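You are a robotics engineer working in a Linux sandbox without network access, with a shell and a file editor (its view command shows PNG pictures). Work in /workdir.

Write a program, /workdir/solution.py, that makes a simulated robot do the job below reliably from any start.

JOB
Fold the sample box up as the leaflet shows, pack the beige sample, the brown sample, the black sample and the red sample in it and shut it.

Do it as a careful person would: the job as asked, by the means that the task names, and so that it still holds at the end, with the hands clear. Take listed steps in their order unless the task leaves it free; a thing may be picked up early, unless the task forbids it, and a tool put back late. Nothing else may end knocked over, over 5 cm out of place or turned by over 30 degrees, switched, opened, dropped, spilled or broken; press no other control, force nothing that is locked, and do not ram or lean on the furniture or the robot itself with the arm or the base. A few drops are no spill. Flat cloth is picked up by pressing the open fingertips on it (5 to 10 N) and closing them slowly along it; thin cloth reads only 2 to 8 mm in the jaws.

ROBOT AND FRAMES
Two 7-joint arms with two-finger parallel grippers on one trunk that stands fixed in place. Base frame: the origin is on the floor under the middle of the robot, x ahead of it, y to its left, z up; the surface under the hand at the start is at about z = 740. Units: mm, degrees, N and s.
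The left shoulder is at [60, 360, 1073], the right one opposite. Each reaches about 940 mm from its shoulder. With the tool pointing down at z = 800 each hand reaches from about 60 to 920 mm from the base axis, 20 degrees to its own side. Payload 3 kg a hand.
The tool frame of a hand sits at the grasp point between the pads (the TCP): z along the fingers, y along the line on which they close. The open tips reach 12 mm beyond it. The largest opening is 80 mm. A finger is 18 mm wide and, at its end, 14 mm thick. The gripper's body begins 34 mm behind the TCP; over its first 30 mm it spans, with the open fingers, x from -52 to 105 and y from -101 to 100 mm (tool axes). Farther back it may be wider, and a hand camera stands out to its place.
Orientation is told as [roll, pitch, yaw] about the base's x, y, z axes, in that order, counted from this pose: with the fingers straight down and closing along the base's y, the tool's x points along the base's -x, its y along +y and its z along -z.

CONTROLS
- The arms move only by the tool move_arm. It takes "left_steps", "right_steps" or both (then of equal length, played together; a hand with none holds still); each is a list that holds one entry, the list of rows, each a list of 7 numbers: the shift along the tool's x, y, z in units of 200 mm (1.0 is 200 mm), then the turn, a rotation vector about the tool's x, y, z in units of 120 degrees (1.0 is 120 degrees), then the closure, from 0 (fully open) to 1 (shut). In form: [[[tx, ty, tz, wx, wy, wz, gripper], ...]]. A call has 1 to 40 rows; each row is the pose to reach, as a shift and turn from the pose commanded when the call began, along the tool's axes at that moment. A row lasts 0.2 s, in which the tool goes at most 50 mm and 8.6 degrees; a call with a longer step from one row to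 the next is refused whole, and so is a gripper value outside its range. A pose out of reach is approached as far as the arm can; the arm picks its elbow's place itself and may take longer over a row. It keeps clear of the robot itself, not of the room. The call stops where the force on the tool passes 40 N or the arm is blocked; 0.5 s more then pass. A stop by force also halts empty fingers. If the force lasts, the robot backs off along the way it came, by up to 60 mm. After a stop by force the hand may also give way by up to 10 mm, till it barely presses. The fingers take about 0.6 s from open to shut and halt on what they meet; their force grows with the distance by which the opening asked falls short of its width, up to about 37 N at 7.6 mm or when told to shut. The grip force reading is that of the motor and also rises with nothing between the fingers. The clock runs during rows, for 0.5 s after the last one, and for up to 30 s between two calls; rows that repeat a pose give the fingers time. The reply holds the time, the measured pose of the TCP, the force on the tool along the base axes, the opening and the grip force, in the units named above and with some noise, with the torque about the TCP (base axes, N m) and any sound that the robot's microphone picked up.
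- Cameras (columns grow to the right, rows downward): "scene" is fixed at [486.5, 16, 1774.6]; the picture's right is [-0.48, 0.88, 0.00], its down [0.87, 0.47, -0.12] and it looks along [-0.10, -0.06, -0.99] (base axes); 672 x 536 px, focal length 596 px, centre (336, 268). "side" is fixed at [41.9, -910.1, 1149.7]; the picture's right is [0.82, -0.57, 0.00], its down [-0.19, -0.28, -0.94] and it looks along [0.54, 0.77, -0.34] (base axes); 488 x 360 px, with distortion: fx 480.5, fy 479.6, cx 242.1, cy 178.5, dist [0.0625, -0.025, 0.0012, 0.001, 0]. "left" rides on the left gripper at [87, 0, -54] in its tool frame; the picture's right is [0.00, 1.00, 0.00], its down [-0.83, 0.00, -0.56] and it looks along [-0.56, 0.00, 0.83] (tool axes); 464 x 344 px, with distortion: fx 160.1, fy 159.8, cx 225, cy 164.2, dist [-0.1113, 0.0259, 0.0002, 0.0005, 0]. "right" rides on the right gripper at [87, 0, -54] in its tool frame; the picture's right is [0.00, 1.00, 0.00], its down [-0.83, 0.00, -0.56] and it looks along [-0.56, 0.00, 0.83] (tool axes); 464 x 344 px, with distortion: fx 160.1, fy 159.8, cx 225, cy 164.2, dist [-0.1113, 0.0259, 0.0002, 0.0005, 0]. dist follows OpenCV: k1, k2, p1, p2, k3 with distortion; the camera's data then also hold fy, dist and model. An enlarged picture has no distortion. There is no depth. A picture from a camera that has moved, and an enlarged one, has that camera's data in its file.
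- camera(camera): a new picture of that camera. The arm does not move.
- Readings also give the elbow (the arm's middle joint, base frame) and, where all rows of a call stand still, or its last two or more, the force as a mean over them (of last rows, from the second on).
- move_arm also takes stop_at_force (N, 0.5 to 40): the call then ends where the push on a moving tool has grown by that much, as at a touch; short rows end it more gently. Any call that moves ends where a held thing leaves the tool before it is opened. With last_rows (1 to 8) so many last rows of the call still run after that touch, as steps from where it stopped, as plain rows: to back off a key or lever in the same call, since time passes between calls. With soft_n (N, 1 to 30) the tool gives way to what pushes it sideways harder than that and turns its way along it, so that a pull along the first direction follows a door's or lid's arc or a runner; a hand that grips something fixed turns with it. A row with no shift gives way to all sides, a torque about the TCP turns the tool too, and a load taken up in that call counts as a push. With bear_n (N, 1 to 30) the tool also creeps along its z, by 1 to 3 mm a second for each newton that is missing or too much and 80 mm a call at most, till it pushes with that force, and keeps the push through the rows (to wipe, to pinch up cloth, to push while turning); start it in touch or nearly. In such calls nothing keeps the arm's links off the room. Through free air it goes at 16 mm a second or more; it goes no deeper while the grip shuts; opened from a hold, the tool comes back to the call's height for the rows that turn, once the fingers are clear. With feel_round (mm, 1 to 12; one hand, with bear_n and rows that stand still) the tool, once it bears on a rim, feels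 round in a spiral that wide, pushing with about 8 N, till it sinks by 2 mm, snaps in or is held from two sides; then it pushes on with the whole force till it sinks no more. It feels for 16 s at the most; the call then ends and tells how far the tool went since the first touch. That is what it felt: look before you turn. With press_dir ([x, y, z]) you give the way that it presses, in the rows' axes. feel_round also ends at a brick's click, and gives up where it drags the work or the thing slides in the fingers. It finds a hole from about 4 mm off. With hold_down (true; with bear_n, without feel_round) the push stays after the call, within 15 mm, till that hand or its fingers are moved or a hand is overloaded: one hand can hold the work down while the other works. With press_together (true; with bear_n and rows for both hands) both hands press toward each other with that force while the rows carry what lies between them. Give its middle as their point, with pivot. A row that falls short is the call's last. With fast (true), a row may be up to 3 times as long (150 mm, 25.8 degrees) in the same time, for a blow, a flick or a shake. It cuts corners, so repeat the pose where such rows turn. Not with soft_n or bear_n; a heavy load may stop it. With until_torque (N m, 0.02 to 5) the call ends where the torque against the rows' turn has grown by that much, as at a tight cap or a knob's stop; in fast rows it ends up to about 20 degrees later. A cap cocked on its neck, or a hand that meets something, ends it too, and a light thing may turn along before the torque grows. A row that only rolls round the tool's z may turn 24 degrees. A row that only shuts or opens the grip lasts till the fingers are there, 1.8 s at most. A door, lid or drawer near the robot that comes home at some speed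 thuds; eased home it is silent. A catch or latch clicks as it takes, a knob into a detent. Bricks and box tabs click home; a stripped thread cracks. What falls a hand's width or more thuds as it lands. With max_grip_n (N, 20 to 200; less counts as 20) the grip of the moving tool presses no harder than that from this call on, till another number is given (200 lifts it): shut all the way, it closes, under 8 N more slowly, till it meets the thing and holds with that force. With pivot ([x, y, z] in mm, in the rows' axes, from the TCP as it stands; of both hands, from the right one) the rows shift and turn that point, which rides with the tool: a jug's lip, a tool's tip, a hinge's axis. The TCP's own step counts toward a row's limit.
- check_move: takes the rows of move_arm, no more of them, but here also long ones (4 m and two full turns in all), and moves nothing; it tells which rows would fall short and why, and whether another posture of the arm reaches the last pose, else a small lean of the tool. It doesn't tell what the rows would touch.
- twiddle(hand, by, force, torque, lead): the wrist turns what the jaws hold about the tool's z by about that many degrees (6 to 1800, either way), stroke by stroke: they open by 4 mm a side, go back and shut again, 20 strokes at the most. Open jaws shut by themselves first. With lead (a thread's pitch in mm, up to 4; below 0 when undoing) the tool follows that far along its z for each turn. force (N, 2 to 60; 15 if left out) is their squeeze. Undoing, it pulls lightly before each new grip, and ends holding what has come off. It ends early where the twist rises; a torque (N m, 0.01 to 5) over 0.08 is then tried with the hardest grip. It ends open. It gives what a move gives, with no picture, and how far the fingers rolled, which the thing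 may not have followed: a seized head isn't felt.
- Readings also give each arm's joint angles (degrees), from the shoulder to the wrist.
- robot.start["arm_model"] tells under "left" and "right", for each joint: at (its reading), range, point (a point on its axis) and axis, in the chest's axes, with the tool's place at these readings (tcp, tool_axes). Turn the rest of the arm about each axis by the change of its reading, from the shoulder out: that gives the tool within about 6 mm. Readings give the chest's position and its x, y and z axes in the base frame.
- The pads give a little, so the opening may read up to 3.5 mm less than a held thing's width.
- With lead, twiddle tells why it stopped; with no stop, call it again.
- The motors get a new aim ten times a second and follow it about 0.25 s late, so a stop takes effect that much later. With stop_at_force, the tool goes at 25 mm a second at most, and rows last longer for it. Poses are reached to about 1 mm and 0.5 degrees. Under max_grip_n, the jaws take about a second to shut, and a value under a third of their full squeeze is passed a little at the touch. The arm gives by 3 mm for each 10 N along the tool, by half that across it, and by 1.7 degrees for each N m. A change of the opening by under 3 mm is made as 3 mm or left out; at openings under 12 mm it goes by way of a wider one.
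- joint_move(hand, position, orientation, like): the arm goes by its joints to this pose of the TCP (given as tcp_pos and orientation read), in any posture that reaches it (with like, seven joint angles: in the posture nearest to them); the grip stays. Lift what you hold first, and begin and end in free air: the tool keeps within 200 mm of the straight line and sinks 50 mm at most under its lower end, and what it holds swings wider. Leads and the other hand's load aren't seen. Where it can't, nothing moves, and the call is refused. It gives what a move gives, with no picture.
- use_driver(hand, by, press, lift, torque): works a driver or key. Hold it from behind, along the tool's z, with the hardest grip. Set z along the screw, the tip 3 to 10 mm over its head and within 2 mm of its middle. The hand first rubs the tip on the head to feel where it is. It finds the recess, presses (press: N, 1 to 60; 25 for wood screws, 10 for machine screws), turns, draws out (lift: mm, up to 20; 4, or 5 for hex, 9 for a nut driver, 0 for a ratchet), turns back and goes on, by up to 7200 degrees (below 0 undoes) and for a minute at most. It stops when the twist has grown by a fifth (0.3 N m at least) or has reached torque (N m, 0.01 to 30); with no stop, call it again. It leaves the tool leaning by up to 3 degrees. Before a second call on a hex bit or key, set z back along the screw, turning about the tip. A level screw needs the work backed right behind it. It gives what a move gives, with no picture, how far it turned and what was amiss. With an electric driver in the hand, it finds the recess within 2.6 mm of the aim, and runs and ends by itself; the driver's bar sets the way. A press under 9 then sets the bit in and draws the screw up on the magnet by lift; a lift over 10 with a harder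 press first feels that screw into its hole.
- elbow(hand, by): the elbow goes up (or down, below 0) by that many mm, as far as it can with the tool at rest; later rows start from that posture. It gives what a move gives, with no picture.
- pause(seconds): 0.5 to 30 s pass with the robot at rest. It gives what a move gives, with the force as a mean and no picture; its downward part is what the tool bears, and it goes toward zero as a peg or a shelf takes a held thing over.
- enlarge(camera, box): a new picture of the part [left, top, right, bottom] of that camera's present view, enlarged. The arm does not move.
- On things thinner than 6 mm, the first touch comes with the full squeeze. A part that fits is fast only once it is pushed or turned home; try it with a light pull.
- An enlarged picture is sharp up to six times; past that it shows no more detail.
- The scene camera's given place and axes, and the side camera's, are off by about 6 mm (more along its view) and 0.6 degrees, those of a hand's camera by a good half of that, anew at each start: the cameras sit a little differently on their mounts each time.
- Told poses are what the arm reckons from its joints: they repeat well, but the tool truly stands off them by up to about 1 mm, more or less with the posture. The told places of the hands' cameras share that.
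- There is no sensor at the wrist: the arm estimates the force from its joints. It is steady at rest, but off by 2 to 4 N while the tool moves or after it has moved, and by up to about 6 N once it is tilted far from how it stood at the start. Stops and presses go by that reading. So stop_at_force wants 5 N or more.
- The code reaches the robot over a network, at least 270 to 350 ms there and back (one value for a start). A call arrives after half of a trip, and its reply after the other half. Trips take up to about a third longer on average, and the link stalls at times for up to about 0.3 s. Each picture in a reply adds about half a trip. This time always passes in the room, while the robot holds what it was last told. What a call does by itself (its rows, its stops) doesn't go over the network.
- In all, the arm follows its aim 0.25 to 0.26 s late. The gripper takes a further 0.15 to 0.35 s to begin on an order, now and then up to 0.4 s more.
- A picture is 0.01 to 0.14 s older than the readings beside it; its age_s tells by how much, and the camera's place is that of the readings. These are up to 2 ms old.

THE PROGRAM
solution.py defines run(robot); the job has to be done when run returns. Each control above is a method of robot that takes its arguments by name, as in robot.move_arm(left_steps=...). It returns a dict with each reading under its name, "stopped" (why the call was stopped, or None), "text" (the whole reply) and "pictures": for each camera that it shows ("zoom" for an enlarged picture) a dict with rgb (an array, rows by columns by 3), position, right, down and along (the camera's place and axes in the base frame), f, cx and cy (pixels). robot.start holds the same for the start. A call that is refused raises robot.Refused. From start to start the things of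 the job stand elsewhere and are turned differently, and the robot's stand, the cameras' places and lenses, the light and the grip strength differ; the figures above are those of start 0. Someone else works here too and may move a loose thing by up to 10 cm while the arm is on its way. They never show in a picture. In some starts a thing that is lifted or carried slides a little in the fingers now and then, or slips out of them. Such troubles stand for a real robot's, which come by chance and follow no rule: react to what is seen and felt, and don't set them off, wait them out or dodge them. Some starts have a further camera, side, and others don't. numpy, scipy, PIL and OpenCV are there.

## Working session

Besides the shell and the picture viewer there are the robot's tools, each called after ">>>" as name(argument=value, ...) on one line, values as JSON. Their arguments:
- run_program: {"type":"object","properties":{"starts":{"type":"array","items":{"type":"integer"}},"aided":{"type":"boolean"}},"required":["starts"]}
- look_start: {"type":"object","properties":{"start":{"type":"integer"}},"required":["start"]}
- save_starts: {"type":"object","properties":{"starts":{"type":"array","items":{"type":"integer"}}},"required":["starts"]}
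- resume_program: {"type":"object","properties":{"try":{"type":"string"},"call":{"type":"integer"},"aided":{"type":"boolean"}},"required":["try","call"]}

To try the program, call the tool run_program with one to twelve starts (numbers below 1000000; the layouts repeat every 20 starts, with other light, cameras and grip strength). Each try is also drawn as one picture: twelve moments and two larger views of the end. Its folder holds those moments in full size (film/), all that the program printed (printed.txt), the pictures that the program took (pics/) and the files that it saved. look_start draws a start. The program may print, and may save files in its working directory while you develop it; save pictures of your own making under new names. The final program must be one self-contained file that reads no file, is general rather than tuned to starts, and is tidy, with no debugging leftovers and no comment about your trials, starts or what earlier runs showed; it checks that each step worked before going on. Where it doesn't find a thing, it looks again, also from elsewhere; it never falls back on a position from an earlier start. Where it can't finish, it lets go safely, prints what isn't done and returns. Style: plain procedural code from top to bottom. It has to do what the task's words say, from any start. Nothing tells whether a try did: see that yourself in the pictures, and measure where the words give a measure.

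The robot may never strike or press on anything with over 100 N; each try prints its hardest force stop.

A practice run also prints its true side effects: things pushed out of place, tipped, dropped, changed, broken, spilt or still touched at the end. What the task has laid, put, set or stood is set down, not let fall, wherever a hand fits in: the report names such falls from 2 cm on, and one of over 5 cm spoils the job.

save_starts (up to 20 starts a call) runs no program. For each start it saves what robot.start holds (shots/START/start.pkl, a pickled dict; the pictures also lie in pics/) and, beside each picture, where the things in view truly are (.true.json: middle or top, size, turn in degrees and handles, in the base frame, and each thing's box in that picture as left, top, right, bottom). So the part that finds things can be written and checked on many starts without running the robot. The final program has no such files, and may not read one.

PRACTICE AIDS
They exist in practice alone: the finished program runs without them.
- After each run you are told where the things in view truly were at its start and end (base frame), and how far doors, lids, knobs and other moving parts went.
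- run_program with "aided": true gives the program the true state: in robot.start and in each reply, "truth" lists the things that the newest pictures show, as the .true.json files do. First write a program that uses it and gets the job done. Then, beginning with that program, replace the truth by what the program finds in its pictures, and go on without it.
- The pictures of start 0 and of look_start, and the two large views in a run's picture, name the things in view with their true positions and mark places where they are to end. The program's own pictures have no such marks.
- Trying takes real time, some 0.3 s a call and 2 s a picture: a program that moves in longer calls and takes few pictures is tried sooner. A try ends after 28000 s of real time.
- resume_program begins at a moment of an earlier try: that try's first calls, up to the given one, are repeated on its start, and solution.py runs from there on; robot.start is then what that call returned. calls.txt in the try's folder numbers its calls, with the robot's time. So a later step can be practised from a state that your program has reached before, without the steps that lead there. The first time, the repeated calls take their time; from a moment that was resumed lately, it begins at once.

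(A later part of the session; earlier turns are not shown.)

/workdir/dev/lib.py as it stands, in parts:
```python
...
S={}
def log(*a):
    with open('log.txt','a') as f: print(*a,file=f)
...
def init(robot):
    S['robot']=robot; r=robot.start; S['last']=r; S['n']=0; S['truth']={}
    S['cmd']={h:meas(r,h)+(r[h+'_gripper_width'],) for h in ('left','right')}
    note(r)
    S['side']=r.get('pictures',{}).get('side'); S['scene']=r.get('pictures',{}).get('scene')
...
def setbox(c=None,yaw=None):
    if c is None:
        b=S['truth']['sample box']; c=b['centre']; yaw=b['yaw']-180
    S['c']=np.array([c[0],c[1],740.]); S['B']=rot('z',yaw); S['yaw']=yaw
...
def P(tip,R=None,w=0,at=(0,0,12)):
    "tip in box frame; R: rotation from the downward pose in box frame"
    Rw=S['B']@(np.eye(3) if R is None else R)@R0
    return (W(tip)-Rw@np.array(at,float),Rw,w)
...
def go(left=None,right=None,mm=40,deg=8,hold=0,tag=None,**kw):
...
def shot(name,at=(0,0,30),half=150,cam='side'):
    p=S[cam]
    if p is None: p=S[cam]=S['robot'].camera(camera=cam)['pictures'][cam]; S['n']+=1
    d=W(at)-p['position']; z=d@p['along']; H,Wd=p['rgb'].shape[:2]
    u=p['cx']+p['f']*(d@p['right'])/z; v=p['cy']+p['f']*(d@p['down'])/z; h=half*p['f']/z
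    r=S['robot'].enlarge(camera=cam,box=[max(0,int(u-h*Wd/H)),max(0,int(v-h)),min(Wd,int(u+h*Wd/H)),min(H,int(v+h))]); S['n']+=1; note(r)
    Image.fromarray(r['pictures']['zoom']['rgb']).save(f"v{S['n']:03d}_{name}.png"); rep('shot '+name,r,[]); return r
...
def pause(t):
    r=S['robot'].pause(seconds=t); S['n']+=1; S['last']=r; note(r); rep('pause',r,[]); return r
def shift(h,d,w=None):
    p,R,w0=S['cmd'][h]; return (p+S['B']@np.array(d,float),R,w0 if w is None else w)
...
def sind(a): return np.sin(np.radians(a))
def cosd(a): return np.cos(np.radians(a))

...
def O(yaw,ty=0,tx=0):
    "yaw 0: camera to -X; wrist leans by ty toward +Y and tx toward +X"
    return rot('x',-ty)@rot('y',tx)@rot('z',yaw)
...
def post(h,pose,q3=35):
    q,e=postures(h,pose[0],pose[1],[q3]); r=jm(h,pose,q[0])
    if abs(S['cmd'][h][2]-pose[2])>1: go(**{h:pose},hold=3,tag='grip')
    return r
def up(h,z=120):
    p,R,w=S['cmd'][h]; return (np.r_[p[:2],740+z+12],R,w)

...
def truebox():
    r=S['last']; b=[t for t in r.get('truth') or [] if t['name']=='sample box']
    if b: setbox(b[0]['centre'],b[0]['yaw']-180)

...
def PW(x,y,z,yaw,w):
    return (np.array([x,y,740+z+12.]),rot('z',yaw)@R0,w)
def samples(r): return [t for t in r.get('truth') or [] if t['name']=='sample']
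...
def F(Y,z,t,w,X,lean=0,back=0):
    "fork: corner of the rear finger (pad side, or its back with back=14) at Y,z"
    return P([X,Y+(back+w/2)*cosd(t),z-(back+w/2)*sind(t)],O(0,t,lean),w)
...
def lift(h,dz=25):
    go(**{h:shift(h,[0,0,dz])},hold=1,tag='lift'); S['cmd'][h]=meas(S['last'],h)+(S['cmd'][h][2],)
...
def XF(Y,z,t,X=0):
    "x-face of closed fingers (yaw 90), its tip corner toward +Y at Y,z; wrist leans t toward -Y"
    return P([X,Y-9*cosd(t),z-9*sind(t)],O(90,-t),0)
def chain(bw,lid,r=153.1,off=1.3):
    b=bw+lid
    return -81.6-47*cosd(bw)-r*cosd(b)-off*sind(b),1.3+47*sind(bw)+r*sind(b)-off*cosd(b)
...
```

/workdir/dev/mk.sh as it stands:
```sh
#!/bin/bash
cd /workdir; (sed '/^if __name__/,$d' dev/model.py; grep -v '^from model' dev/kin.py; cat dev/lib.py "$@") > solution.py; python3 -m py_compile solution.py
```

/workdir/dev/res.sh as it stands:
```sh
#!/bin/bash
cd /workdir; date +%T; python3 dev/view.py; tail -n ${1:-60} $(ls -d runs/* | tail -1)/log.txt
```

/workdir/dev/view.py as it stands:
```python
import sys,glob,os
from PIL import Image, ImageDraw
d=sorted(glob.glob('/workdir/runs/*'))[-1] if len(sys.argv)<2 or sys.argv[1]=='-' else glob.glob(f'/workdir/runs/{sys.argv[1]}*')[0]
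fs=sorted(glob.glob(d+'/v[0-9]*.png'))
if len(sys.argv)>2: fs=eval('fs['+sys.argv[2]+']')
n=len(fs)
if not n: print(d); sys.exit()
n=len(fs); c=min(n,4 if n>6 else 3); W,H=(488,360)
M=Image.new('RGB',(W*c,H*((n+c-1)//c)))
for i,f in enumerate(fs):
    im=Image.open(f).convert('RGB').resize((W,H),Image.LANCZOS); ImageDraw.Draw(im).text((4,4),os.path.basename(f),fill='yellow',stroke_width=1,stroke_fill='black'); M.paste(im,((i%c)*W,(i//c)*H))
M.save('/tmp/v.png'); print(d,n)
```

```bash
cd /workdir
cat > dev/e3.py <<'EOF'
def GF(bw,lid,t,w=0,d=13):
    Y,z=chain(bw,lid,153.1,0)
    return P([0,Y+d*sind(t),z+d*cosd(t)],O(180,t),w)
def main(robot):
    init(robot); S['both']=1
    setbox(); S['cmd']['right']=S['cmd']['right'][:2]+(0,)
    lift('left'); go(left=up('left',100)); truebox()
    HL=O(-90,30)
    go(left=[P([87,50,90],HL,30),P([87,50,32],HL,30)],hold=1,tag='at side')
    go(left=P([87,50,32],HL,0),tag='grip')
    G=lambda w,**k: go(right=w,**k)
    G([up('right',90),GF(0,0,11,40,80),GF(0,0,11,40)],hold=1,tag='at flap')
    G(GF(0,0,11),tag='grip')
    G([GF(a,a,11+1.4*a) for a in (5,10,15,20,25)],mm=20,hold=5,tag='lift')
    shot('lift',(0,-80,60),200)
    G(GF(25,25,46,60),tag='open')
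    G([GF(25,25,46,60,60),GF(25,25,10,60,80)],mm=15,hold=1,tag='off')
    shot('off',(0,-80,60),200)
    post('right',XF(-310,110,15))
    G([XF(-300,25,20)],mm=25,hold=1,tag='low')
    G([XF(-262,27,20)]+[XF(*chain(b,l,r),t) for b,l,r,t in((18,20,125,25),(32,28,120,30))],mm=12,hold=1,tag='lift')
    shot('lift',(0,-80,60),200)
    G([XF(*chain(b,l,r),t) for b,l,r,t in((50,30,105,35),(70,24,75,40),(88,20,45,40))],mm=12,hold=15,tag='wall')
    shot('wall',(0,-80,60),200)
    G([XF(-190,80,40),XF(-270,90,40),XF(-290,130,30)],mm=25,hold=1,tag='rel')
    go(left=shift('left',[0,0,0],30),tag='open'); go(left=[P([87,50,90],HL,30),P([0,200,110],O(-90),80)])
    shot('free',(0,-80,60),200)
EOF
dev/mk.sh dev/e3.py
```

```text
(no output)
```

>>> resume_program(try="036_start18", call=158, aided=true)

```text
start 18: the program ran to its end; ended at 452 s after 23 calls; force stops 0; side effects: none; picture: runs/038_start18/film.png
truly, at the start (base frame, mm): sample box middle [500.0, -123.0, 741.0], turned 166.0 degrees; sample middle [681.0, 218.0, 749.0], turned 77.0 degrees; sample box inside top [500.0, -125.0, 743.0], turned 166.0 degrees; sample middle [537.0, 168.0, 749.0], turned 127.0 degrees; sample middle [688.0, 109.0, 749.0], turned -169.0 degrees; sample middle [444.0, 159.0, 749.0], turned -108.0 degrees; sample box back wall middle [476.0, -226.0, 741.0], turned to -0.0 degrees (shut 90.0, open 0.0); sample box right back ear middle [369.0, -200.0, 741.0], turned to 0.0 degrees (shut 90.0, open 0.0); sample box left back ear middle [583.0, -251.0, 741.0], turned to 0.0 degrees (shut 90.0, open 0.0); sample box right side middle [393.0, -98.0, 741.0], turned to -0.0 degrees (shut 90.0, open 0.0); sample box left side middle [607.0, -149.0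, 741.0], turned to 0.0 degrees (shut 90.0, open 0.0); sample box lid middle [452.0, -323.0, 741.0], turned to -0.0 degrees (shut 90.0, open 0.0); sample box front wall middle [525.0, -21.0, 741.0], turned to -0.0 degrees (shut 90.0, open 0.0); sample box right lid wing middle [354.0, -303.0, 741.0], turned to 0.0 degrees (shut 90.0, open 0.0); sample box left lid wing middle [549.0, -349.0, 741.0], turned to 0.0 degrees (shut 90.0, open 0.0); sample box wall top middle [531.0, 5.0, 741.0], turned to -0.0 degrees (shut 90.0, open 0.0)
truly, at the end (base frame, mm): sample box middle [521.0, 0.0, 741.0], turned -179.0 degrees; sample middle [701.0, 330.0, 749.0], turned 180.0 degrees; sample box inside top [521.0, -2.0, 743.0], turned -179.0 degrees; sample middle [520.0, 330.0, 749.0], turned 180.0 degrees; sample middle [610.0, 330.0, 749.0], turned -180.0 degrees; sample middle [429.0, 330.0, 749.0], turned 0.0 degrees; sample box lid flap middle [523.0, -200.0, 901.0], turned to 91.1 degrees (shut 90.0, open 0.0); sample box wall top middle [520.0, 78.0, 789.0], turned to 79.1 degrees (shut 90.0, open 0.0); sample box lid middle [523.0, -167.0, 830.0], turned to 11.5 degrees (shut 90.0, open 0.0); sample box front wall middle [520.0, 81.0, 765.0], turned to 89.5 degrees (shut 90.0, open 0.0); sample box inner wall middle [520.0, 74.0, 767.0], turned to 99.9 degrees (shut 90.0, open 0.0); sample box left lid wing middle [604.0, -154.0, 844.0], turned to 93.4 degrees (shut 90.0, open 0.0); sample box right lid wing middle [442.0, -156.0, 844.0], turned to 93.3 degrees (shut 90.0, open 0.0); sample box right side middle [434.0, -1.0, 765.0], turned to 88.7 degrees (shut 90.0, open 0.0); sample box back wall middle [522.0, -100.0, 756.0], turned to 39.1 degrees (shut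 90.0, open 0.0); sample box left side middle [608.0, 1.0, 765.0], turned to 89.9 degrees (shut 90.0, open 0.0)
truly, parts that move: sample box back wall turns from 90 (shut) to 0 (open) degrees: -0 at the start, -0.2 to 85.9 on the way, 39.1 at the end; sample box right back ear turns from 90 (shut) to 0 (open) degrees: 0 at the start, 0 to 89.2 on the way, 89.2 at the end; sample box left back ear turns from 90 (shut) to 0 (open) degrees: 0 at the start, 0 to 89.3 on the way, 85.8 at the end; sample box right side turns from 90 (shut) to 0 (open) degrees: -0 at the start, -0 to 88.7 on the way, 88.7 at the end; sample box left side turns from 90 (shut) to 0 (open) degrees: 0 at the start, 0 to 90.1 on the way, 89.9 at the end; sample box lid turns from 90 (shut) to 0 (open) degrees: -0 at the start, -0 to 27.2 on the way, 11.5 at the end; sample box front wall turns from 90 (shut) to 0 (open) degrees: -0 at the start, -0 to 89.5 on the way, 89.5 at the end; sample box right lid wing turns from 90 (shut) to 0 (open) degrees: 0 at the start, 0 to 93.4 on the way, 93.3 at the end
```

```bash
cd /workdir && dev/res.sh | cut -c1-230; tail -2 runs/038_start18/calls.txt
```

```text
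00:33:42
/workdir/runs/038_start18 5
[1] lift 405.4 L tip[  -4.5 -163.1   11.5] err[ -5.2   2.2 -18.3] F[ 0.2  2.  -2.3] w0.0 g18 R F[0.4 0.1 0.2] | sF=89 sN=89 ebF=85 ebN=84 in=100 flap=101 wF=94 wN=93  box[-1.9  2.1  2. ] dy-1 tilt0 | 
[2]  406.9 L tip[  -5.1 -162.5  100.1] err[-0.6  0.6 -0.3] F[ 0.8  1.5 -2. ] w0.0 g18 R F[ 0.8 -0.   0.3] | sF=89 sN=89 ebF=85 ebN=84 top=79 flap=101 wF=94 wN=93  box[-1.9  2.1  2. ] dy-1 tilt0 | 
[3] at side 409.6 L tip[87.4 50.2 32.4] err[0.4 0.2 0.4] F[ 1.3  0.4 -0.5] w29.9 g0 R F[1.1 0.7 0.1] | sF=89 sN=89 ebF=85 fw=90 top=79 in=100 flap=101 wF=94 wN=93  box[0. 0. 2.] dy0 tilt0 | 
[4] grip 411.1 L tip[87.4 50.1 32.6] err[0.4 0.1 0.6] F[1.5 0.1 0. ] w2.9 g24 R F[1.1 0.7 0.1] | sF=90 sN=89 ebF=85 fw=90 top=79 in=100 flap=101 wF=94 wN=93  box[ 1. -0.  2.] dy0 tilt0 | 
[5] at flap 413.2 L F[-0.3  2.1  0.6] R tip[  -0.5 -279.1   12.9] err[-0.5  0.1 -1.1] F[0.9 0.7 1.4] w40.0 g0 | sF=90 ebF=85 fw=90 top=79 in=100 flap=101 wF=94 wN=93  box[1. 1. 2.] dy0 tilt0 | 
[6] grip 414.9 L F[-0.2 -0.7 -0.9] R tip[  -0.2 -278.6   13.1] err[-0.2  0.6 -0.9] F[1.2 2.3 0.9] w2.9 g24 | sF=90 ebF=85 fw=90 top=79 in=100 flap=101 wF=94 wN=93  box[ 1. -0.  2.] dy0 tilt0 | 
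[7] lift 418.8 L F[2.  4.1 0.3] R tip[  -0.8 -214.   147.7] err[-0.8 -0.7  0.2] F[-0.3 -2.2  3.1] w2.9 g24 | sF=90 ebF=85 fw=90 top=79 in=100 bw=31 lid=16 flap=89 wF=94 wN=93  box[1. 2. 2.] dy-1 tilt1 | 
[9] shot lift  | sF=90 ebF=85 fw=90 top=79 in=100 bw=31 lid=16 flap=89 wF=94 wN=93  box[1. 2. 2.] dy-1 tilt0 | 
[10] open 421.8 L F[ 0.6  1.5 -0.5] R tip[  -0.5 -213.2  147. ] err[-0.6  0.1 -0.5] F[-1.   1.8  2.1] w60.5 g0 | sF=90 ebF=85 fw=90 top=79 in=100 bw=7 flap=91 wF=94 wN=93  box[ 1. -0.  2.] dy0 tilt1 | 
[11] off 424.8 L F[0.2 2.6 0.2] R tip[  -0.6 -208.4  216.5] err[-0.6  0.3 -0.7] F[0.6 1.3 1.2] w60.5 g0 | sF=90 sN=89 ebF=85 ebN=84 fw=90 top=79 in=100 bw=7 flap=91 wN=93  box[ 1. -0.  2.] dy0 tilt0 | 
[12] shot off  | sF=90 sN=89 ebF=85 ebN=84 fw=90 top=79 in=100 bw=7 flap=91 wN=93  box[ 1. -0.  2.] dy0 tilt0 | 
[13] jm 427.6 L F[ 0.4  2.2 -0.4] R tip[  -0.1 -319.1  107.3] err[-0.1 -0.3 -0.4] F[ 1.9 -0.5 -1.8] w60.5 g0 | sF=90 sN=89 ebF=85 fw=90 top=79 in=100 flap=91 wF=94 wN=93  box[ 1. -0.  2.] dy0 tilt0 | 
[14] grip 430.1 L F[ 0.7  1.8 -0.2] R tip[  -0.  -318.8  107.5] err[-0.  -0.  -0.2] F[ 2.  -0.5 -1.7] w0.0 g17 | sF=90 sN=89 ebF=85 fw=90 top=79 in=100 flap=91 wF=94 wN=93  box[1. 1. 2.] dy0 tilt0 | 
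[15] low 431.9 L F[ 0.3  0.6 -0.5] R tip[  -0.4 -308.5   21.9] err[-0.4  0.   0. ] F[ 1.8 -1.1 -0.8] w0.0 g17 | sF=90 sN=89 ebF=85 fw=90 top=79 in=100 flap=91 wF=93 wN=93  box[1. 1. 2.] dy0 tilt0 | 
[16] lift 436.2 L F[0.2 2.5 0.3] R tip[  -0.3 -190.1  124.7] err[-0.3  0.3 -0.3] F[ 1.5 -1.1 -3. ] w0.0 g17 | sF=90 ebF=85 fw=90 top=79 in=100 bw=33 lid=27 flap=91 wF=93 wN=93  box[1. 2. 2.] dy0 tilt0 | 
[17] shot lift  | sF=90 ebF=85 fw=90 top=79 in=100 bw=33 lid=27 flap=91 wF=93 wN=93  box[1. 2. 2.] dy0 tilt0 | 
[18] wall 443.5 L F[ 1.6  2.6 -0.5] R tip[ -0.4 -77.8  85.8] err[-0.4 -0.3  0.1] F[ 2.4 -0.2 -0.1] w0.0 g17 | sF=90 ebF=89 ebN=89 fw=90 top=79 in=100 bw=86 lid=23 wF=93 wN=93  box[1. 2. 2.] dy-1 tilt0 | 
[19] shot wall  | sF=90 ebF=89 ebN=89 fw=90 top=79 in=100 bw=86 lid=23 wF=93 wN=93  box[1. 2. 2.] dy-1 tilt0 | 
[20] rel 447.4 L F[ 0.4  1.7 -1. ] R tip[   0.  -298.1  125.4] err[-0.  -0.4 -0.1] F[ 2.4 -0.  -2.5] w0.0 g17 | sF=90 ebF=86 fw=90 top=79 in=100 bw=39 lid=12 flap=91 wF=93 wN=93  box[1. 2. 2.] dy0 tilt0 | 
[21] open 448.9 L tip[87.1 50.1 32.5] err[0.1 0.1 0.5] F[ 0.2  1.9 -1. ] w29.5 g0 R F[ 2.2 -0.  -2.4] | sF=90 ebF=86 fw=90 top=79 in=100 bw=39 lid=12 flap=91 wF=93 wN=93  box[1. 2. 1.] dy0 tilt0 | 
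[22]  451.3 L tip[  0.4 200.5 110.1] err[0.3 0.5 0.1] F[-0.6  0.3 -2.1] w79.9 g0 R F[ 2.9  0.7 -1.7] | sF=90 sN=89 fw=90 top=79 in=100 bw=39 lid=12 flap=91 wF=93 wN=93  box[1. 2. 1.] dy0 tilt0 | 
[23] shot free  | sF=90 sN=89 fw=90 top=79 in=100 bw=39 lid=12 flap=91 wF=93 wN=93  box[1. 2. 1.] dy0 tilt0 | 
180 451.3 s move_arm
181 451.7 s enlarge
```

View /tmp/v.png

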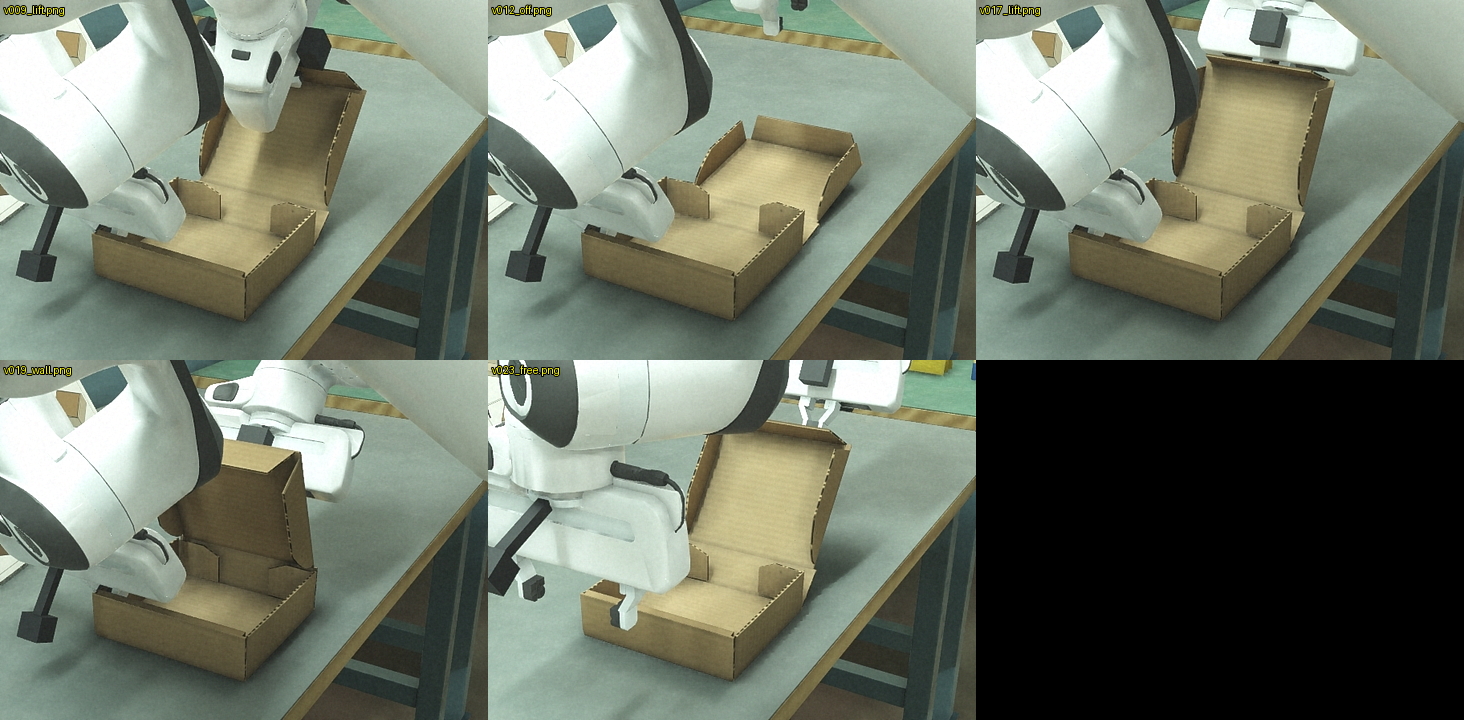

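```bash
cd /workdir
cat > dev/e3.py <<'EOF'
def pack(s,X,Y,yaw,h='left'):
    c=s['centre']; a=(s['yaw']+90+180)%180-180
    go(**{h:[up(h,110)[:2]+(80,),PW(c[0],c[1],80,a,80),PW(c[0],c[1],6,a,80)]},tag='at sample')
    go(**{h:PW(c[0],c[1],6,a,0)},tag='grip')
    go(**{h:[PW(c[0],c[1],75,a,0),P([X,Y,75],O(yaw),0),P([X,Y,16],O(yaw),0)]},tag='carry')
    go(**{h:P([X,Y,7],O(yaw),0)},mm=2,stop_at_force=6,tag='down')
    go(**{h:shift(h,[0,0,0],73)},tag='open')
    go(**{h:P([X,Y,80],O(yaw),73)},tag='up')
def main(robot):
    init(robot); S['both']=1
    setbox([521,0],1); S['cmd']['right']=S['cmd']['right'][:2]+(0,)
    for X,Y,yaw in ((-49,15,0),(49,15,0),(0,15,0),(0,-46,-90)):
        ss=sorted([s for s in samples(robot.camera(camera='scene'))+samples(robot.camera(camera='left')) if s['centre'][1]>200],key=lambda s:s['centre'][0]); log(len(ss)); S['n']+=2
        pack(ss[0],X,Y,yaw)
    go(left=P([0,230,110],O(-90),0)); truebox()
    shot('packed',(0,-40,60),200)
    G=lambda w,**k: go(right=w,**k)
    G([XF(-250,105,25)]+[XF(*chain(b,l,130),t) for b,l,t in((42,15,28),(50,22,28),(58,32,25))],mm=12,hold=1,tag='s1')
    shot('s1',(0,-40,60),200)
    G([XF(*chain(b,l,130),t) for b,l,t in((70,42,20),(82,52,15),(88,62,10))],mm=10,hold=1,tag='s2')
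    shot('s2',(0,-40,60),200)
    G([XF(*chain(b,l,130),t) for b,l,t in((89,72,8),(89,80,8))],mm=6,hold=1,tag='s3')
    shot('s3',(0,-40,60),200)
    G([XF(*chain(90,92,130),8)],mm=4,hold=1,stop_at_force=20,tag='s4')
    shot('s4',(0,-40,60),200)
    G(up('right',150),tag='off'); pause(5)
    shot('off',(0,-40,60),200)
EOF
dev/mk.sh dev/e3.py
```

```text
(no output)
```

>>> resume_program(try="038_start18", call=180, aided=true)

```text
start 18: the program ran to its end; ended at 547 s after 46 calls; force stops 0; side effects: sample box lid is still touched; picture: runs/039_start18/film.png
truly, at the start (base frame, mm): sample box middle [500.0, -123.0, 741.0], turned 166.0 degrees; sample middle [681.0, 218.0, 749.0], turned 77.0 degrees; sample box inside top [500.0, -125.0, 743.0], turned 166.0 degrees; sample middle [537.0, 168.0, 749.0], turned 127.0 degrees; sample middle [688.0, 109.0, 749.0], turned -169.0 degrees; sample middle [444.0, 159.0, 749.0], turned -108.0 degrees; sample box back wall middle [476.0, -226.0, 741.0], turned to -0.0 degrees (shut 90.0, open 0.0); sample box right back ear middle [369.0, -200.0, 741.0], turned to 0.0 degrees (shut 90.0, open 0.0); sample box left back ear middle [583.0, -251.0, 741.0], turned to 0.0 degrees (shut 90.0, open 0.0); sample box right side middle [393.0, -98.0, 741.0], turned to -0.0 degrees (shut 90.0, open 0.0); sample box left side middle [607.0, -149.0, 741.0], turned to 0.0 degrees (shut 90.0, open 0.0); sample box lid middle [452.0, -323.0, 741.0], turned to -0.0 degrees (shut 90.0, open 0.0); sample box front wall middle [525.0, -21.0, 741.0], turned to -0.0 degrees (shut 90.0, open 0.0); sample box right lid wing middle [354.0, -303.0, 741.0], turned to 0.0 degrees (shut 90.0, open 0.0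); sample box left lid wing middle [549.0, -349.0, 741.0], turned to 0.0 degrees (shut 90.0, open 0.0); sample box wall top middle [531.0, 5.0, 741.0], turned to -0.0 degrees (shut 90.0, open 0.0)
truly, at the end (base frame, mm): sample box middle [519.0, 27.0, 741.0], turned -178.0 degrees; sample middle [701.0, 330.0, 749.0], turned 180.0 degrees; sample box inside top [519.0, 26.0, 743.0], turned -178.0 degrees; sample middle [521.0, 38.0, 752.0], turned -88.0 degrees; sample middle [523.0, -24.0, 752.0], turned -178.0 degrees; sample middle [470.0, 38.0, 752.0], turned 93.0 degrees; sample box lid flap middle [518.0, 64.0, 875.0], turned to 91.3 degrees (shut 90.0, open 0.0); sample box lid middle [520.0, -5.0, 839.0], turned to 58.0 degrees (shut 90.0, open 0.0); sample box left lid wing middle [601.0, 12.0, 828.0], turned to 93.4 degrees (shut 90.0, open 0.0); sample box right lid wing middle [439.0, 7.0, 828.0], turned to 93.3 degrees (shut 90.0, open 0.0); sample box wall top middle [517.0, 106.0, 789.0], turned to 84.3 degrees (shut 90.0, open 0.0); sample box inner wall middle [517.0, 102.0, 766.0], turned to 94.7 degrees (shut 90.0, open 0.0); sample box front wall middle [517.0, 109.0, 765.0], turned to 89.4 degrees (shut 90.0, open 0.0); sample box left side middle [606.0, 30.0, 765.0], turned to 89.3 degrees (shut 90.0, open 0.0); sample box right front ear middle [459.0, 104.0, 766.0], turned to 89.6 degrees (shut 90.0, open 0.0); sample box right side middle [432.0, 25.0, 765.0], turned to 88.8 degrees (shut 90.0, open 0.0)
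truly, parts that move: sample box back wall turns from 90 (shut) to 0 (open) degrees: -0 at the start, -0.2 to 90.5 on the way, 90.5 at the end; sample box right back ear turns from 90 (shut) to 0 (open) degrees: 0 at the start, 0 to 89.2 on the way, 87.8 at the end; sample box left back ear turns from 90 (shut) to 0 (open) degrees: 0 at the start, 0 to 89.3 on the way, 88.1 at the end; sample box right side turns from 90 (shut) to 0 (open) degrees: -0 at the start, -0 to 88.8 on the way, 88.8 at the end; sample box left side turns from 90 (shut) to 0 (open) degrees: 0 at the start, 0 to 90.1 on the way, 89.3 at the end; sample box lid turns from 90 (shut) to 0 (open) degrees: -0 at the start, -0 to 74.3 on the way, 58 at the end; sample box front wall turns from 90 (shut) to 0 (open) degrees: -0 at the start, -0 to 89.5 on the way, 89.4 at the end; sample box right lid wing turns from 90 (shut) to 0 (open) degrees: 0 at the start, 0 to 93.4 on the way, 93.3 at the end
```

```bash
cd /workdir && dev/res.sh 16 | cut -c1-260; tail -1 runs/039_start18/calls.txt
```

```text
00:37:51
/workdir/runs/039_start18 6
[30] down 514.7 L tip[  0.4 -45.8   8.9] err[0.4 0.2 1.9] F[1.7 0.7 1.8] w65.2 g24 R F[ 1.9  0.2 -1.2] | sF=90 sN=89 ebF=86 ebN=84 fw=90 top=79 in=100 bw=38 lid=11 flap=91  box[0.1 5.  1. ] dy0 tilt0 | 
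[31] open 516.8 L tip[  0.3 -45.8   8.9] err[0.3 0.2 1.9] F[ 1.1  0.7 -1.9] w73.4 g0 R F[ 1.8  0.3 -1.3] | sF=90 sN=89 ebF=86 ebN=84 fw=90 top=79 in=100 bw=38 lid=11 flap=91  box[0.1 5.  1. ] dy0 tilt0 | 
[32] up 518.8 L tip[  0.1 -46.3  80.6] err[ 0.1 -0.3  0.6] F[ 0.   0.9 -2.5] w73.4 g0 R F[ 1.2  0.4 -0.7] | sF=90 sN=89 ebF=86 ebN=84 top=79 bw=38 lid=11 flap=91 wF=93 wN=93  box[0.1 5.  1. ] dy0 tilt0 | 
[33]  521.1 L tip[  0.  230.1 110.6] err[0.  0.  0.6] F[-0.2 -0.7 -3.5] w0.0 g19 R F[ 1.6  0.1 -1.4] | sN=89 efN=90 fw=90 top=79 in=100 bw=38 lid=11 flap=91 wF=93 wN=93  box[0.1 5.  1. ] dy0 tilt0 | 
[35] shot packed  | sN=89 efN=90 fw=90 top=79 in=100 bw=38 lid=11 flap=91 wF=93 wN=93  box[0. 0. 1.] dy0 tilt0 | 
[36] s1 527.2 L F[ 0.5  0.4 -2.2] R tip[   0.1 -115.7  167. ] err[ 0.1  0.3 -0.3] F[ 1.4  0.5 -1.7] w0.0 g17 | ebF=88 ebN=88 fw=90 top=79 in=100 bw=70 lid=17 flap=91 wF=93 wN=93  box[0. 0. 1.] dy0 tilt0 | 
[37] shot s1  | ebF=88 ebN=88 fw=90 top=79 in=100 bw=69 lid=17 flap=91 wF=93 wN=93  box[0. 0. 1.] dy0 tilt0 | 
[38] s2 532.1 L F[ 0.5  1.  -1.9] R tip[ -0.1  19.9 112.6] err[-0.1  0.1 -0.3] F[ 0.7 -0.7  0.9] w0.0 g17 | sF=89 sN=89 fw=90 top=79 in=100 bw=90 lid=55 flap=91 wF=93 wN=93  box[-1.7 18.   1. ] dy0 tilt0 | 
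[39] shot s2  | sF=89 sN=89 fw=90 top=79 in=100 bw=90 lid=54 flap=91 wF=93 wN=93  box[-1.7 18.   1. ] dy0 tilt0 | 
[40] s3 535.7 L F[ 1.4  0.6 -1.9] R tip[ 0.7 36.3 77.6] err[0.7 0.2 4.5] F[-0.4 -3.9  7.4] w0.0 g17 | sF=89 sN=89 efN=90 fw=89 top=81 in=98 lid=74 flap=91 wF=93 wN=93  box[-1.6 21.   1. ] dy1 tilt0 |  heard: click, click
[41] shot s3  | sF=89 sN=89 efN=90 fw=89 top=81 in=98 lid=74 flap=91 wF=93 wN=93  box[-1.6 21.   1. ] dy1 tilt0 | 
[42] s4 538.0 L F[ 0.9  0.6 -2.2] R tip[ 0.6 36.2 77.3] err[0. 0. 0.] F[ 0.8 -1.6  3. ] w0.0 g17 | sF=89 sN=89 efN=90 fw=89 top=84 in=95 lid=74 flap=91 wF=93 wN=93  box[-1.6 22.   1. ] dy1 tilt0 | stopped in row 4 (right hand): the force on the tool changed by
[43] shot s4  | sF=89 sN=89 efN=90 fw=89 top=84 in=95 lid=74 flap=91 wF=93 wN=93  box[-1.6 22.   1. ] dy1 tilt0 | 
[44] off 540.0 L F[ 0.2 -1.  -2.3] R tip[  0.1  36.  148.7] err[-0.4 -0.2 -1.4] F[ 1.4 -0.3 -1.5] w0.0 g17 | sF=89 sN=89 efN=90 fw=89 top=84 in=95 lid=58 flap=91 wF=93 wN=93  box[-1.6 22.   1. ] dy1 tilt0 | 
[45] pause 545.9 L F[ 0.1 -0.7 -2.2] R F[ 1.5  0.1 -1.3] | sF=89 sN=89 efN=90 fw=89 top=84 in=95 lid=58 flap=91 wF=93 wN=93  box[-1.6 22.   1. ] dy1 tilt0 | 
[46] shot off  | sF=89 sN=89 efN=90 fw=89 top=84 in=95 lid=58 flap=91 wF=93 wN=93  box[-1.6 22.   1. ] dy1 tilt0 | 
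226 546.3 s enlarge
```

View /tmp/v.png

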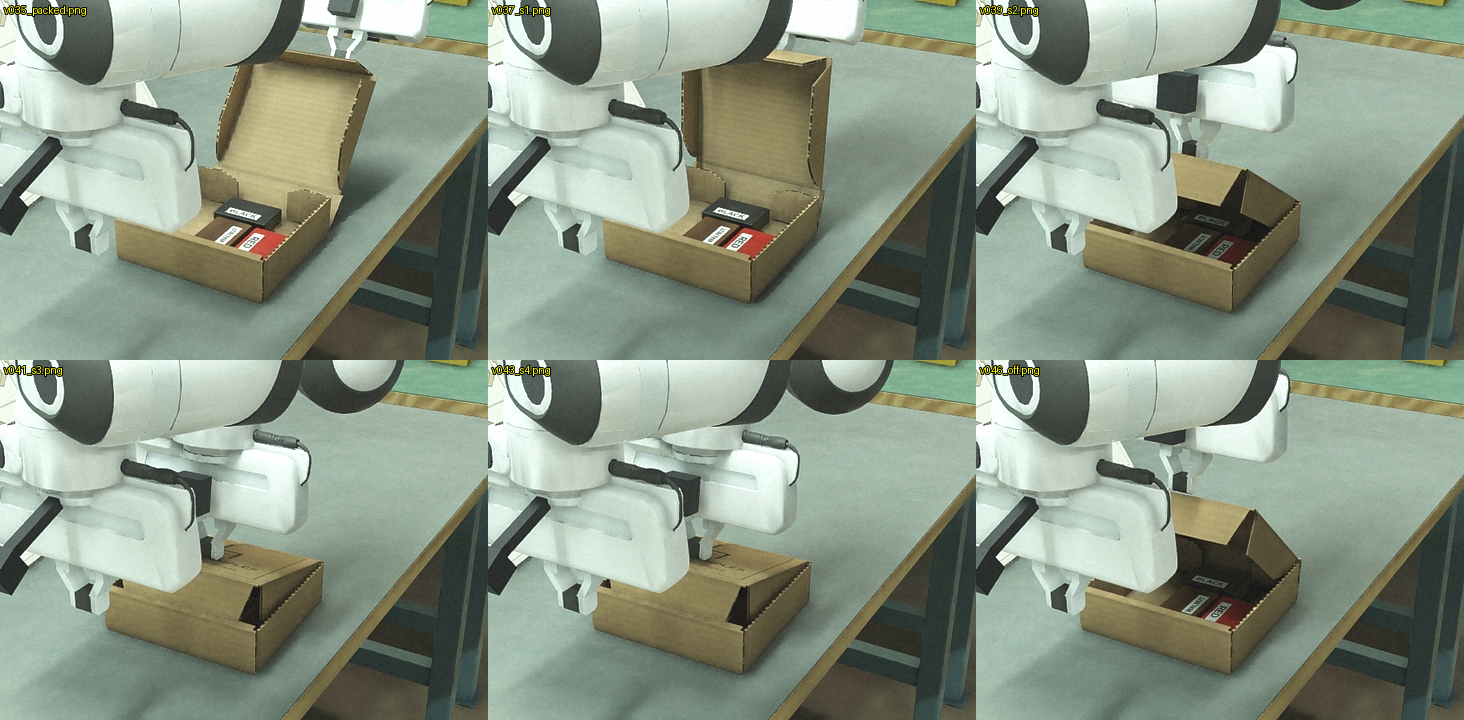

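```bash
cd /workdir && head -30 runs/039_start18/log.txt | cut -c1-100,125-260 | sed 's/sF=.*box\[/box[/'; cat runs/039_start18/calls.txt | sed -n '210,227p' | tr '\n' ';'
```

```text
8
[3] at sample 455.1 L tip[-86.3 331.7   6.7] err[0.  0.1 0.7] F[-0.3 -0.3 -2.6] w79.9 g0 R F[ 2.6  0 fw=90 top=79 in=100 bw=39 lid=12 flap=91 wF=93 wN=93  box[0. 0. 1.] dy0 tilt0 | 
[4] grip 457.1 L tip[-86.2 331.7   6.8] err[0.1 0.1 0.8] F[-0.4 -0.5 -2.5] w65.2 g24 R F[ 2.5  0.2 -90 top=79 in=100 bw=39 lid=12 flap=91 wF=93 wN=93  box[0. 0. 1.] dy0 tilt0 | 
[5] carry 461.4 L tip[-49.9  14.8  16.2] err[-0.9 -0.2  0.2] F[ 0.3  1.3 -1. ] w65.2 g24 R F[ 1.9  0bF=86 ebN=84 fw=90 top=79 in=100 bw=39 lid=12 flap=91  box[0. 0. 1.] dy0 tilt0 | 
[6] down 463.5 L tip[-49.8  14.    9.6] err[0. 0. 0.] F[-0.4  1.1 -2.1] w65.2 g24 R F[ 1.7 -0.  -0.9bN=84 fw=90 top=79 in=100 bw=39 lid=12 flap=91  box[0. 0. 1.] dy0 tilt0 | stopped in row 5 (left hand): the force on the tool changed by
[7] open 465.3 L tip[-49.8  14.    9.6] err[0. 0. 0.] F[-0.9  0.4 -2. ] w73.4 g0 R F[ 1.7 -0.  -0.9]N=84 fw=90 top=79 in=100 bw=39 lid=11 flap=91  box[0.1 4.  1. ] dy-1 tilt0 | 
[8] up 466.8 L tip[-49.4  15.6  79.8] err[-0.4  0.6 -0.2] F[-1.3 -1.  -2.5] w73.4 g0 R F[ 2.7  0.6 -6 ebN=84 fw=90 top=79 in=100 bw=39 lid=11 flap=91  box[0.1 4.  1. ] dy-1 tilt0 | 
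6
[11] at sample 471.7 L tip[  4.7 331.   17. ] err[ 0.2  1.  11. ] F[ 2.1  2.3 21.9] w79.9 g0 R F[ 1.N=84 fw=90 top=79 in=100 bw=39 lid=11 flap=91 wF=93 wN=93  box[0.1 4.  1. ] dy-1 tilt0 | 
[12] grip 477.6 L tip[  1.6 330.9  17.1] err[-2.9  0.9 11.1] F[-6.3  0.8 27.6] w44.6 g24 R F[ 1.3  0 fw=90 top=79 in=100 bw=39 lid=11 flap=91 wF=93 wN=93  box[0.1 4.  1. ] dy-1 tilt0 | 
[13] carry 481.8 L tip[48.7 15.7 15.7] err[-0.2  0.7 -0.3] F[ 0.2  0.4 -2.3] w0.0 g19 R F[ 2.5  1.  86 ebN=84 fw=90 top=79 in=100 bw=39 lid=11 flap=91  box[0.1 4.  1. ] dy-1 tilt0 | 
[14] down 483.7 L tip[48.8 16.1  6.5] err[-0.1  1.  -0.5] F[ 0.7  1.1 -0.8] w0.0 g19 R F[ 2.5  1.1 -6 ebN=84 fw=90 top=79 in=100 bw=39 lid=11 flap=91  box[0.1 4.  1. ] dy-1 tilt0 | 
[15] open 485.4 L tip[48.9 16.1  6.7] err[-0.   1.  -0.3] F[-0.1  1.5 -1.5] w73.1 g0 R F[ 2.4  1.  -6 ebN=84 fw=90 top=79 in=100 bw=38 lid=11 flap=91  box[0.1 5.  1. ] dy0 tilt0 | 
[16] up 486.7 L tip[48.7 16.5 79.9] err[-0.3  1.5 -0.1] F[ 0.5  0.3 -3. ] w73.1 g0 R F[ 2.4  0.6 -1.ebN=84 fw=90 top=79 in=100 bw=38 lid=11 flap=91  box[0.1 5.  1. ] dy0 tilt0 | 
6
[19] at sample 491.7 L tip[-22.9 335.2   8. ] err[-1.8  0.7  2. ] F[ 0.2  1.7 -1.1] w79.9 g0 R F[ 2.N=84 fw=90 top=79 in=100 bw=38 lid=11 flap=91 wF=93 wN=93  box[0.1 5.  1. ] dy0 tilt0 | 
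[20] grip 493.7 L tip[-23.  335.1   8.1] err[-1.9  0.6  2.1] F[ 0.   2.3 -1.3] w65.2 g24 R F[ 2.6 -0 fw=90 top=79 in=100 bw=38 lid=11 flap=91 wF=93 wN=93  box[0.1 5.  1. ] dy0 tilt0 | 
[21] carry 497.8 L tip[-0.3 15.4 16.1] err[-0.3  0.4  0.1] F[-0.1  0.5 -2.4] w65.2 g24 R F[ 1.7  0.9=86 ebN=84 fw=90 top=79 in=100 bw=38 lid=11 flap=91  box[0.1 5.  1. ] dy0 tilt0 | 
[22] down 499.6 L tip[-0.4 15.3 11.1] err[0. 0. 0.] F[-0.1 -0.8 -1.6] w65.2 g24 R F[ 1.8  1.1 -2.3] =84 fw=90 top=79 in=100 bw=38 lid=11 flap=91  box[0.1 5.  1. ] dy0 tilt0 | stopped in row 5 (left hand): the force on the tool changed b
[23] open 500.9 L tip[-0.4 15.4 11.1] err[0.  0.1 0. ] F[-0.2 -0.5 -1.6] w73.4 g0 R F[ 1.7  1.1 -2.2bN=84 fw=90 top=79 in=100 bw=38 lid=11 flap=91  box[0.1 5.  1. ] dy0 tilt0 | 
[24] up 502.4 L tip[ 0.1 15.6 79.7] err[ 0.1  0.6 -0.3] F[-0.2  0.4 -3.2] w73.4 g0 R F[ 0.7 -0.  -2.ebN=84 fw=90 top=79 in=100 bw=38 lid=11 flap=91  box[0.1 5.  1. ] dy0 tilt0 | 
4
[27] at sample 507.4 L tip[ 95.4 329.1   7.1] err[0.6 0.7 1.1] F[ 0.1 -0.2 -2. ] w79.9 g0 R F[ 1.5  4 fw=90 top=79 in=100 bw=38 lid=11 flap=91 wF=93 wN=93  box[0.1 5.  1. ] dy0 tilt0 | 
[28] grip 509.1 L tip[ 95.3 328.7   6.1] err[0.5 0.3 0.1] F[-0.6 -1.  -2.7] w65.2 g24 R F[ 1.5  1.2 =90 top=79 in=100 bw=38 lid=11 flap=91 wF=93 wN=93  box[0.1 5.  1. ] dy0 tilt0 | 
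[29] carry 512.8 L tip[ -0.4 -46.5  16.1] err[-0.4 -0.5  0.1] F[-1.1 -0.1 -2.9] w65.2 g24 R F[ 2.2  ebF=86 ebN=84 fw=90 top=79 in=100 bw=38 lid=11 flap=91  box[0.1 5.  1. ] dy0 tilt0 | 
[30] down 514.7 L tip[  0.4 -45.8   8.9] err[0.4 0.2 1.9] F[1.7 0.7 1.8] w65.2 g24 R F[ 1.9  0.2 -1.ebN=84 fw=90 top=79 in=100 bw=38 lid=11 flap=91  box[0.1 5.  1. ] dy0 tilt0 | 
[31] open 516.8 L tip[  0.3 -45.8   8.9] err[0.3 0.2 1.9] F[ 1.1  0.7 -1.9] w73.4 g0 R F[ 1.8  0.3 -6 ebN=84 fw=90 top=79 in=100 bw=38 lid=11 flap=91  box[0.1 5.  1. ] dy0 tilt0 | 
[32] up 518.8 L tip[  0.1 -46.3  80.6] err[ 0.1 -0.3  0.6] F[ 0.   0.9 -2.5] w73.4 g0 R F[ 1.2  0.4 86 ebN=84 top=79 bw=38 lid=11 flap=91 wF=93 wN=93  box[0.1 5.  1. ] dy0 tilt0 | 
[33]  521.1 L tip[  0.  230.1 110.6] err[0.  0.  0.6] F[-0.2 -0.7 -3.5] w0.0 g19 R F[ 1.6  0.1 -1.4]p=79 in=100 bw=38 lid=11 flap=91 wF=93 wN=93  box[0.1 5.  1. ] dy0 tilt0 | 
[35] shot packed  | sN=89 efN=90 fw=90 top=79 in=100 bw=38 lid=11 flap=91 wF=93 wN=93  box[0. 0. 1.]
210 514.7 s move_arm;211 516.8 s move_arm;212 518.8 s move_arm;213 521.1 s move_arm;214 521.4 s camera;215 522.0 s enlarge;216 527.2 s move_arm;217 527.6 s enlarge;218 532.1 s move_arm;219 532.5 s enlarge;220 535.7 s move_arm;221 536.1 s enlarge;222 538.0 s move_arm;223 538.4 s enlarge;224 540.0 s move_arm;225 545.9 s pause;226 546.3 s enlarge;
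```

```bash
cd /workdir
cat > dev/e3.py <<'EOF'
def LF(Y,z,t=28,X=0):
    return P([X,Y+9*cosd(t),z-9*sind(t)],O(-90,t),0)
def main(robot):
    init(robot); S['both']=1
    setbox([519,27],2); S['cmd']['right']=S['cmd']['right'][:2]+(0,); S['cmd']['left']=S['cmd']['left'][:2]+(0,)
    G=lambda w,**k: go(right=w,**k)
    G([XF(*chain(90,64,110),20)],mm=10,hold=1,tag='s2')
    go(left=[LF(110,70),LF(72,62)],hold=1,tag='funnel')
    go(left=LF(71,50),mm=2,stop_at_force=8,tag='on wall')
    shot('s2',(0,40,60),120)
    G([XF(*chain(90,l,110),20) for l in (72,79)],mm=4,hold=1,tag='s3')
    shot('s3',(0,40,60),120)
    go(left=[LF(75,62),LF(150,80)],mm=10,tag='away')
    G([XF(*chain(90,93,115),12)],mm=4,hold=1,stop_at_force=20,tag='s4')
    shot('s4',(0,0,60),150)
    G(up('right',170),tag='off'); pause(5)
    shot('off',(0,0,60),150)
EOF
dev/mk.sh dev/e3.py
```

```text
(no output)
```

>>> resume_program(try="039_start18", call=225, aided=true)

```text
start 18: the program ran to its end; ended at 573 s after 13 calls; force stops 0; side effects: none; picture: runs/040_start18/film.png
truly, at the start (base frame, mm): sample box middle [500.0, -123.0, 741.0], turned 166.0 degrees; sample middle [681.0, 218.0, 749.0], turned 77.0 degrees; sample box inside top [500.0, -125.0, 743.0], turned 166.0 degrees; sample middle [537.0, 168.0, 749.0], turned 127.0 degrees; sample middle [688.0, 109.0, 749.0], turned -169.0 degrees; sample middle [444.0, 159.0, 749.0], turned -108.0 degrees; sample box back wall middle [476.0, -226.0, 741.0], turned to -0.0 degrees (shut 90.0, open 0.0); sample box right back ear middle [369.0, -200.0, 741.0], turned to 0.0 degrees (shut 90.0, open 0.0); sample box left back ear middle [583.0, -251.0, 741.0], turned to 0.0 degrees (shut 90.0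, open 0.0); sample box right side middle [393.0, -98.0, 741.0], turned to -0.0 degrees (shut 90.0, open 0.0); sample box left side middle [607.0, -149.0, 741.0], turned to 0.0 degrees (shut 90.0, open 0.0); sample box lid middle [452.0, -323.0, 741.0], turned to -0.0 degrees (shut 90.0, open 0.0); sample box front wall middle [525.0, -21.0, 741.0], turned to -0.0 degrees (shut 90.0, open 0.0); sample box right lid wing middle [354.0, -303.0, 741.0], turned to 0.0 degrees (shut 90.0, open 0.0); sample box left lid wing middle [549.0, -349.0, 741.0], turned to 0.0 degrees (shut 90.0, open 0.0); sample box wall top middle [531.0, 5.0, 741.0], turned to -0.0 degrees (shut 90.0, open 0.0)
truly, at the end (base frame, mm): sample box middle [519.0, 29.0, 741.0], turned -178.0 degrees; sample middle [701.0, 330.0, 749.0], turned 180.0 degrees; sample box inside top [520.0, 27.0, 743.0], turned -178.0 degrees; sample middle [521.0, 41.0, 752.0], turned -87.0 degrees; sample middle [523.0, -23.0, 752.0], turned -177.0 degrees; sample middle [470.0, 40.0, 752.0], turned 93.0 degrees; sample box lid flap middle [522.0, -31.0, 921.0], turned to 96.5 degrees (shut 90.0, open 0.0); sample box wall top middle [516.0, 108.0, 789.0], turned to 84.3 degrees (shut 90.0, open 0.0); sample box front wall middle [516.0, 111.0, 765.0], turned to 89.4 degrees (shut 90.0, open 0.0); sample box inner wall middle [516.0, 104.0, 766.0], turned to 94.7 degrees (shut 90.0, open 0.0); sample box lid middle [523.0, -66.0, 853.0], turned to 52.1 degrees (shut 90.0, open 0.0); sample box right lid wing middle [441.0, -51.0, 852.0], turned to 92.1 degrees (shut 90.0, open 0.0); sample box left lid wing middle [604.0, -44.0, 852.0], turned to 92.4 degrees (shut 90.0, open 0.0); sample box right side middle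 [433.0, 26.0, 765.0], turned to 89.4 degrees (shut 90.0, open 0.0); sample box left side middle [606.0, 33.0, 765.0], turned to 89.4 degrees (shut 90.0, open 0.0); sample box right back ear middle [462.0, -53.0, 765.0], turned to 86.5 degrees (shut 90.0, open 0.0)
truly, parts that move: sample box back wall turns from 90 (shut) to 0 (open) degrees: -0 at the start, -0 to 90.6 on the way, 90.6 at the end; sample box right back ear turns from 90 (shut) to 0 (open) degrees: 0 at the start, 0 to 90.1 on the way, 86.5 at the end; sample box left back ear turns from 90 (shut) to 0 (open) degrees: 0 at the start, 0 to 90 on the way, 86.5 at the end; sample box right side turns from 90 (shut) to 0 (open) degrees: -0 at the start, -0 to 89.4 on the way, 89.4 at the end; sample box left side turns from 90 (shut) to 0 (open) degrees: 0 at the start, 0 to 89.9 on the way, 89.4 at the end; sample box lid turns from 90 (shut) to 0 (open) degrees: -0 at the start, -0 to 92 on the way, 52.1 at the end; sample box front wall turns from 90 (shut) to 0 (open) degrees: -0 at the start, -0 to 89.5 on the way, 89.4 at the end; sample box right lid wing turns from 90 (shut) to 0 (open) degrees: 0 at the start, 0 to 93.3 on the way, 92.1 at the end
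```

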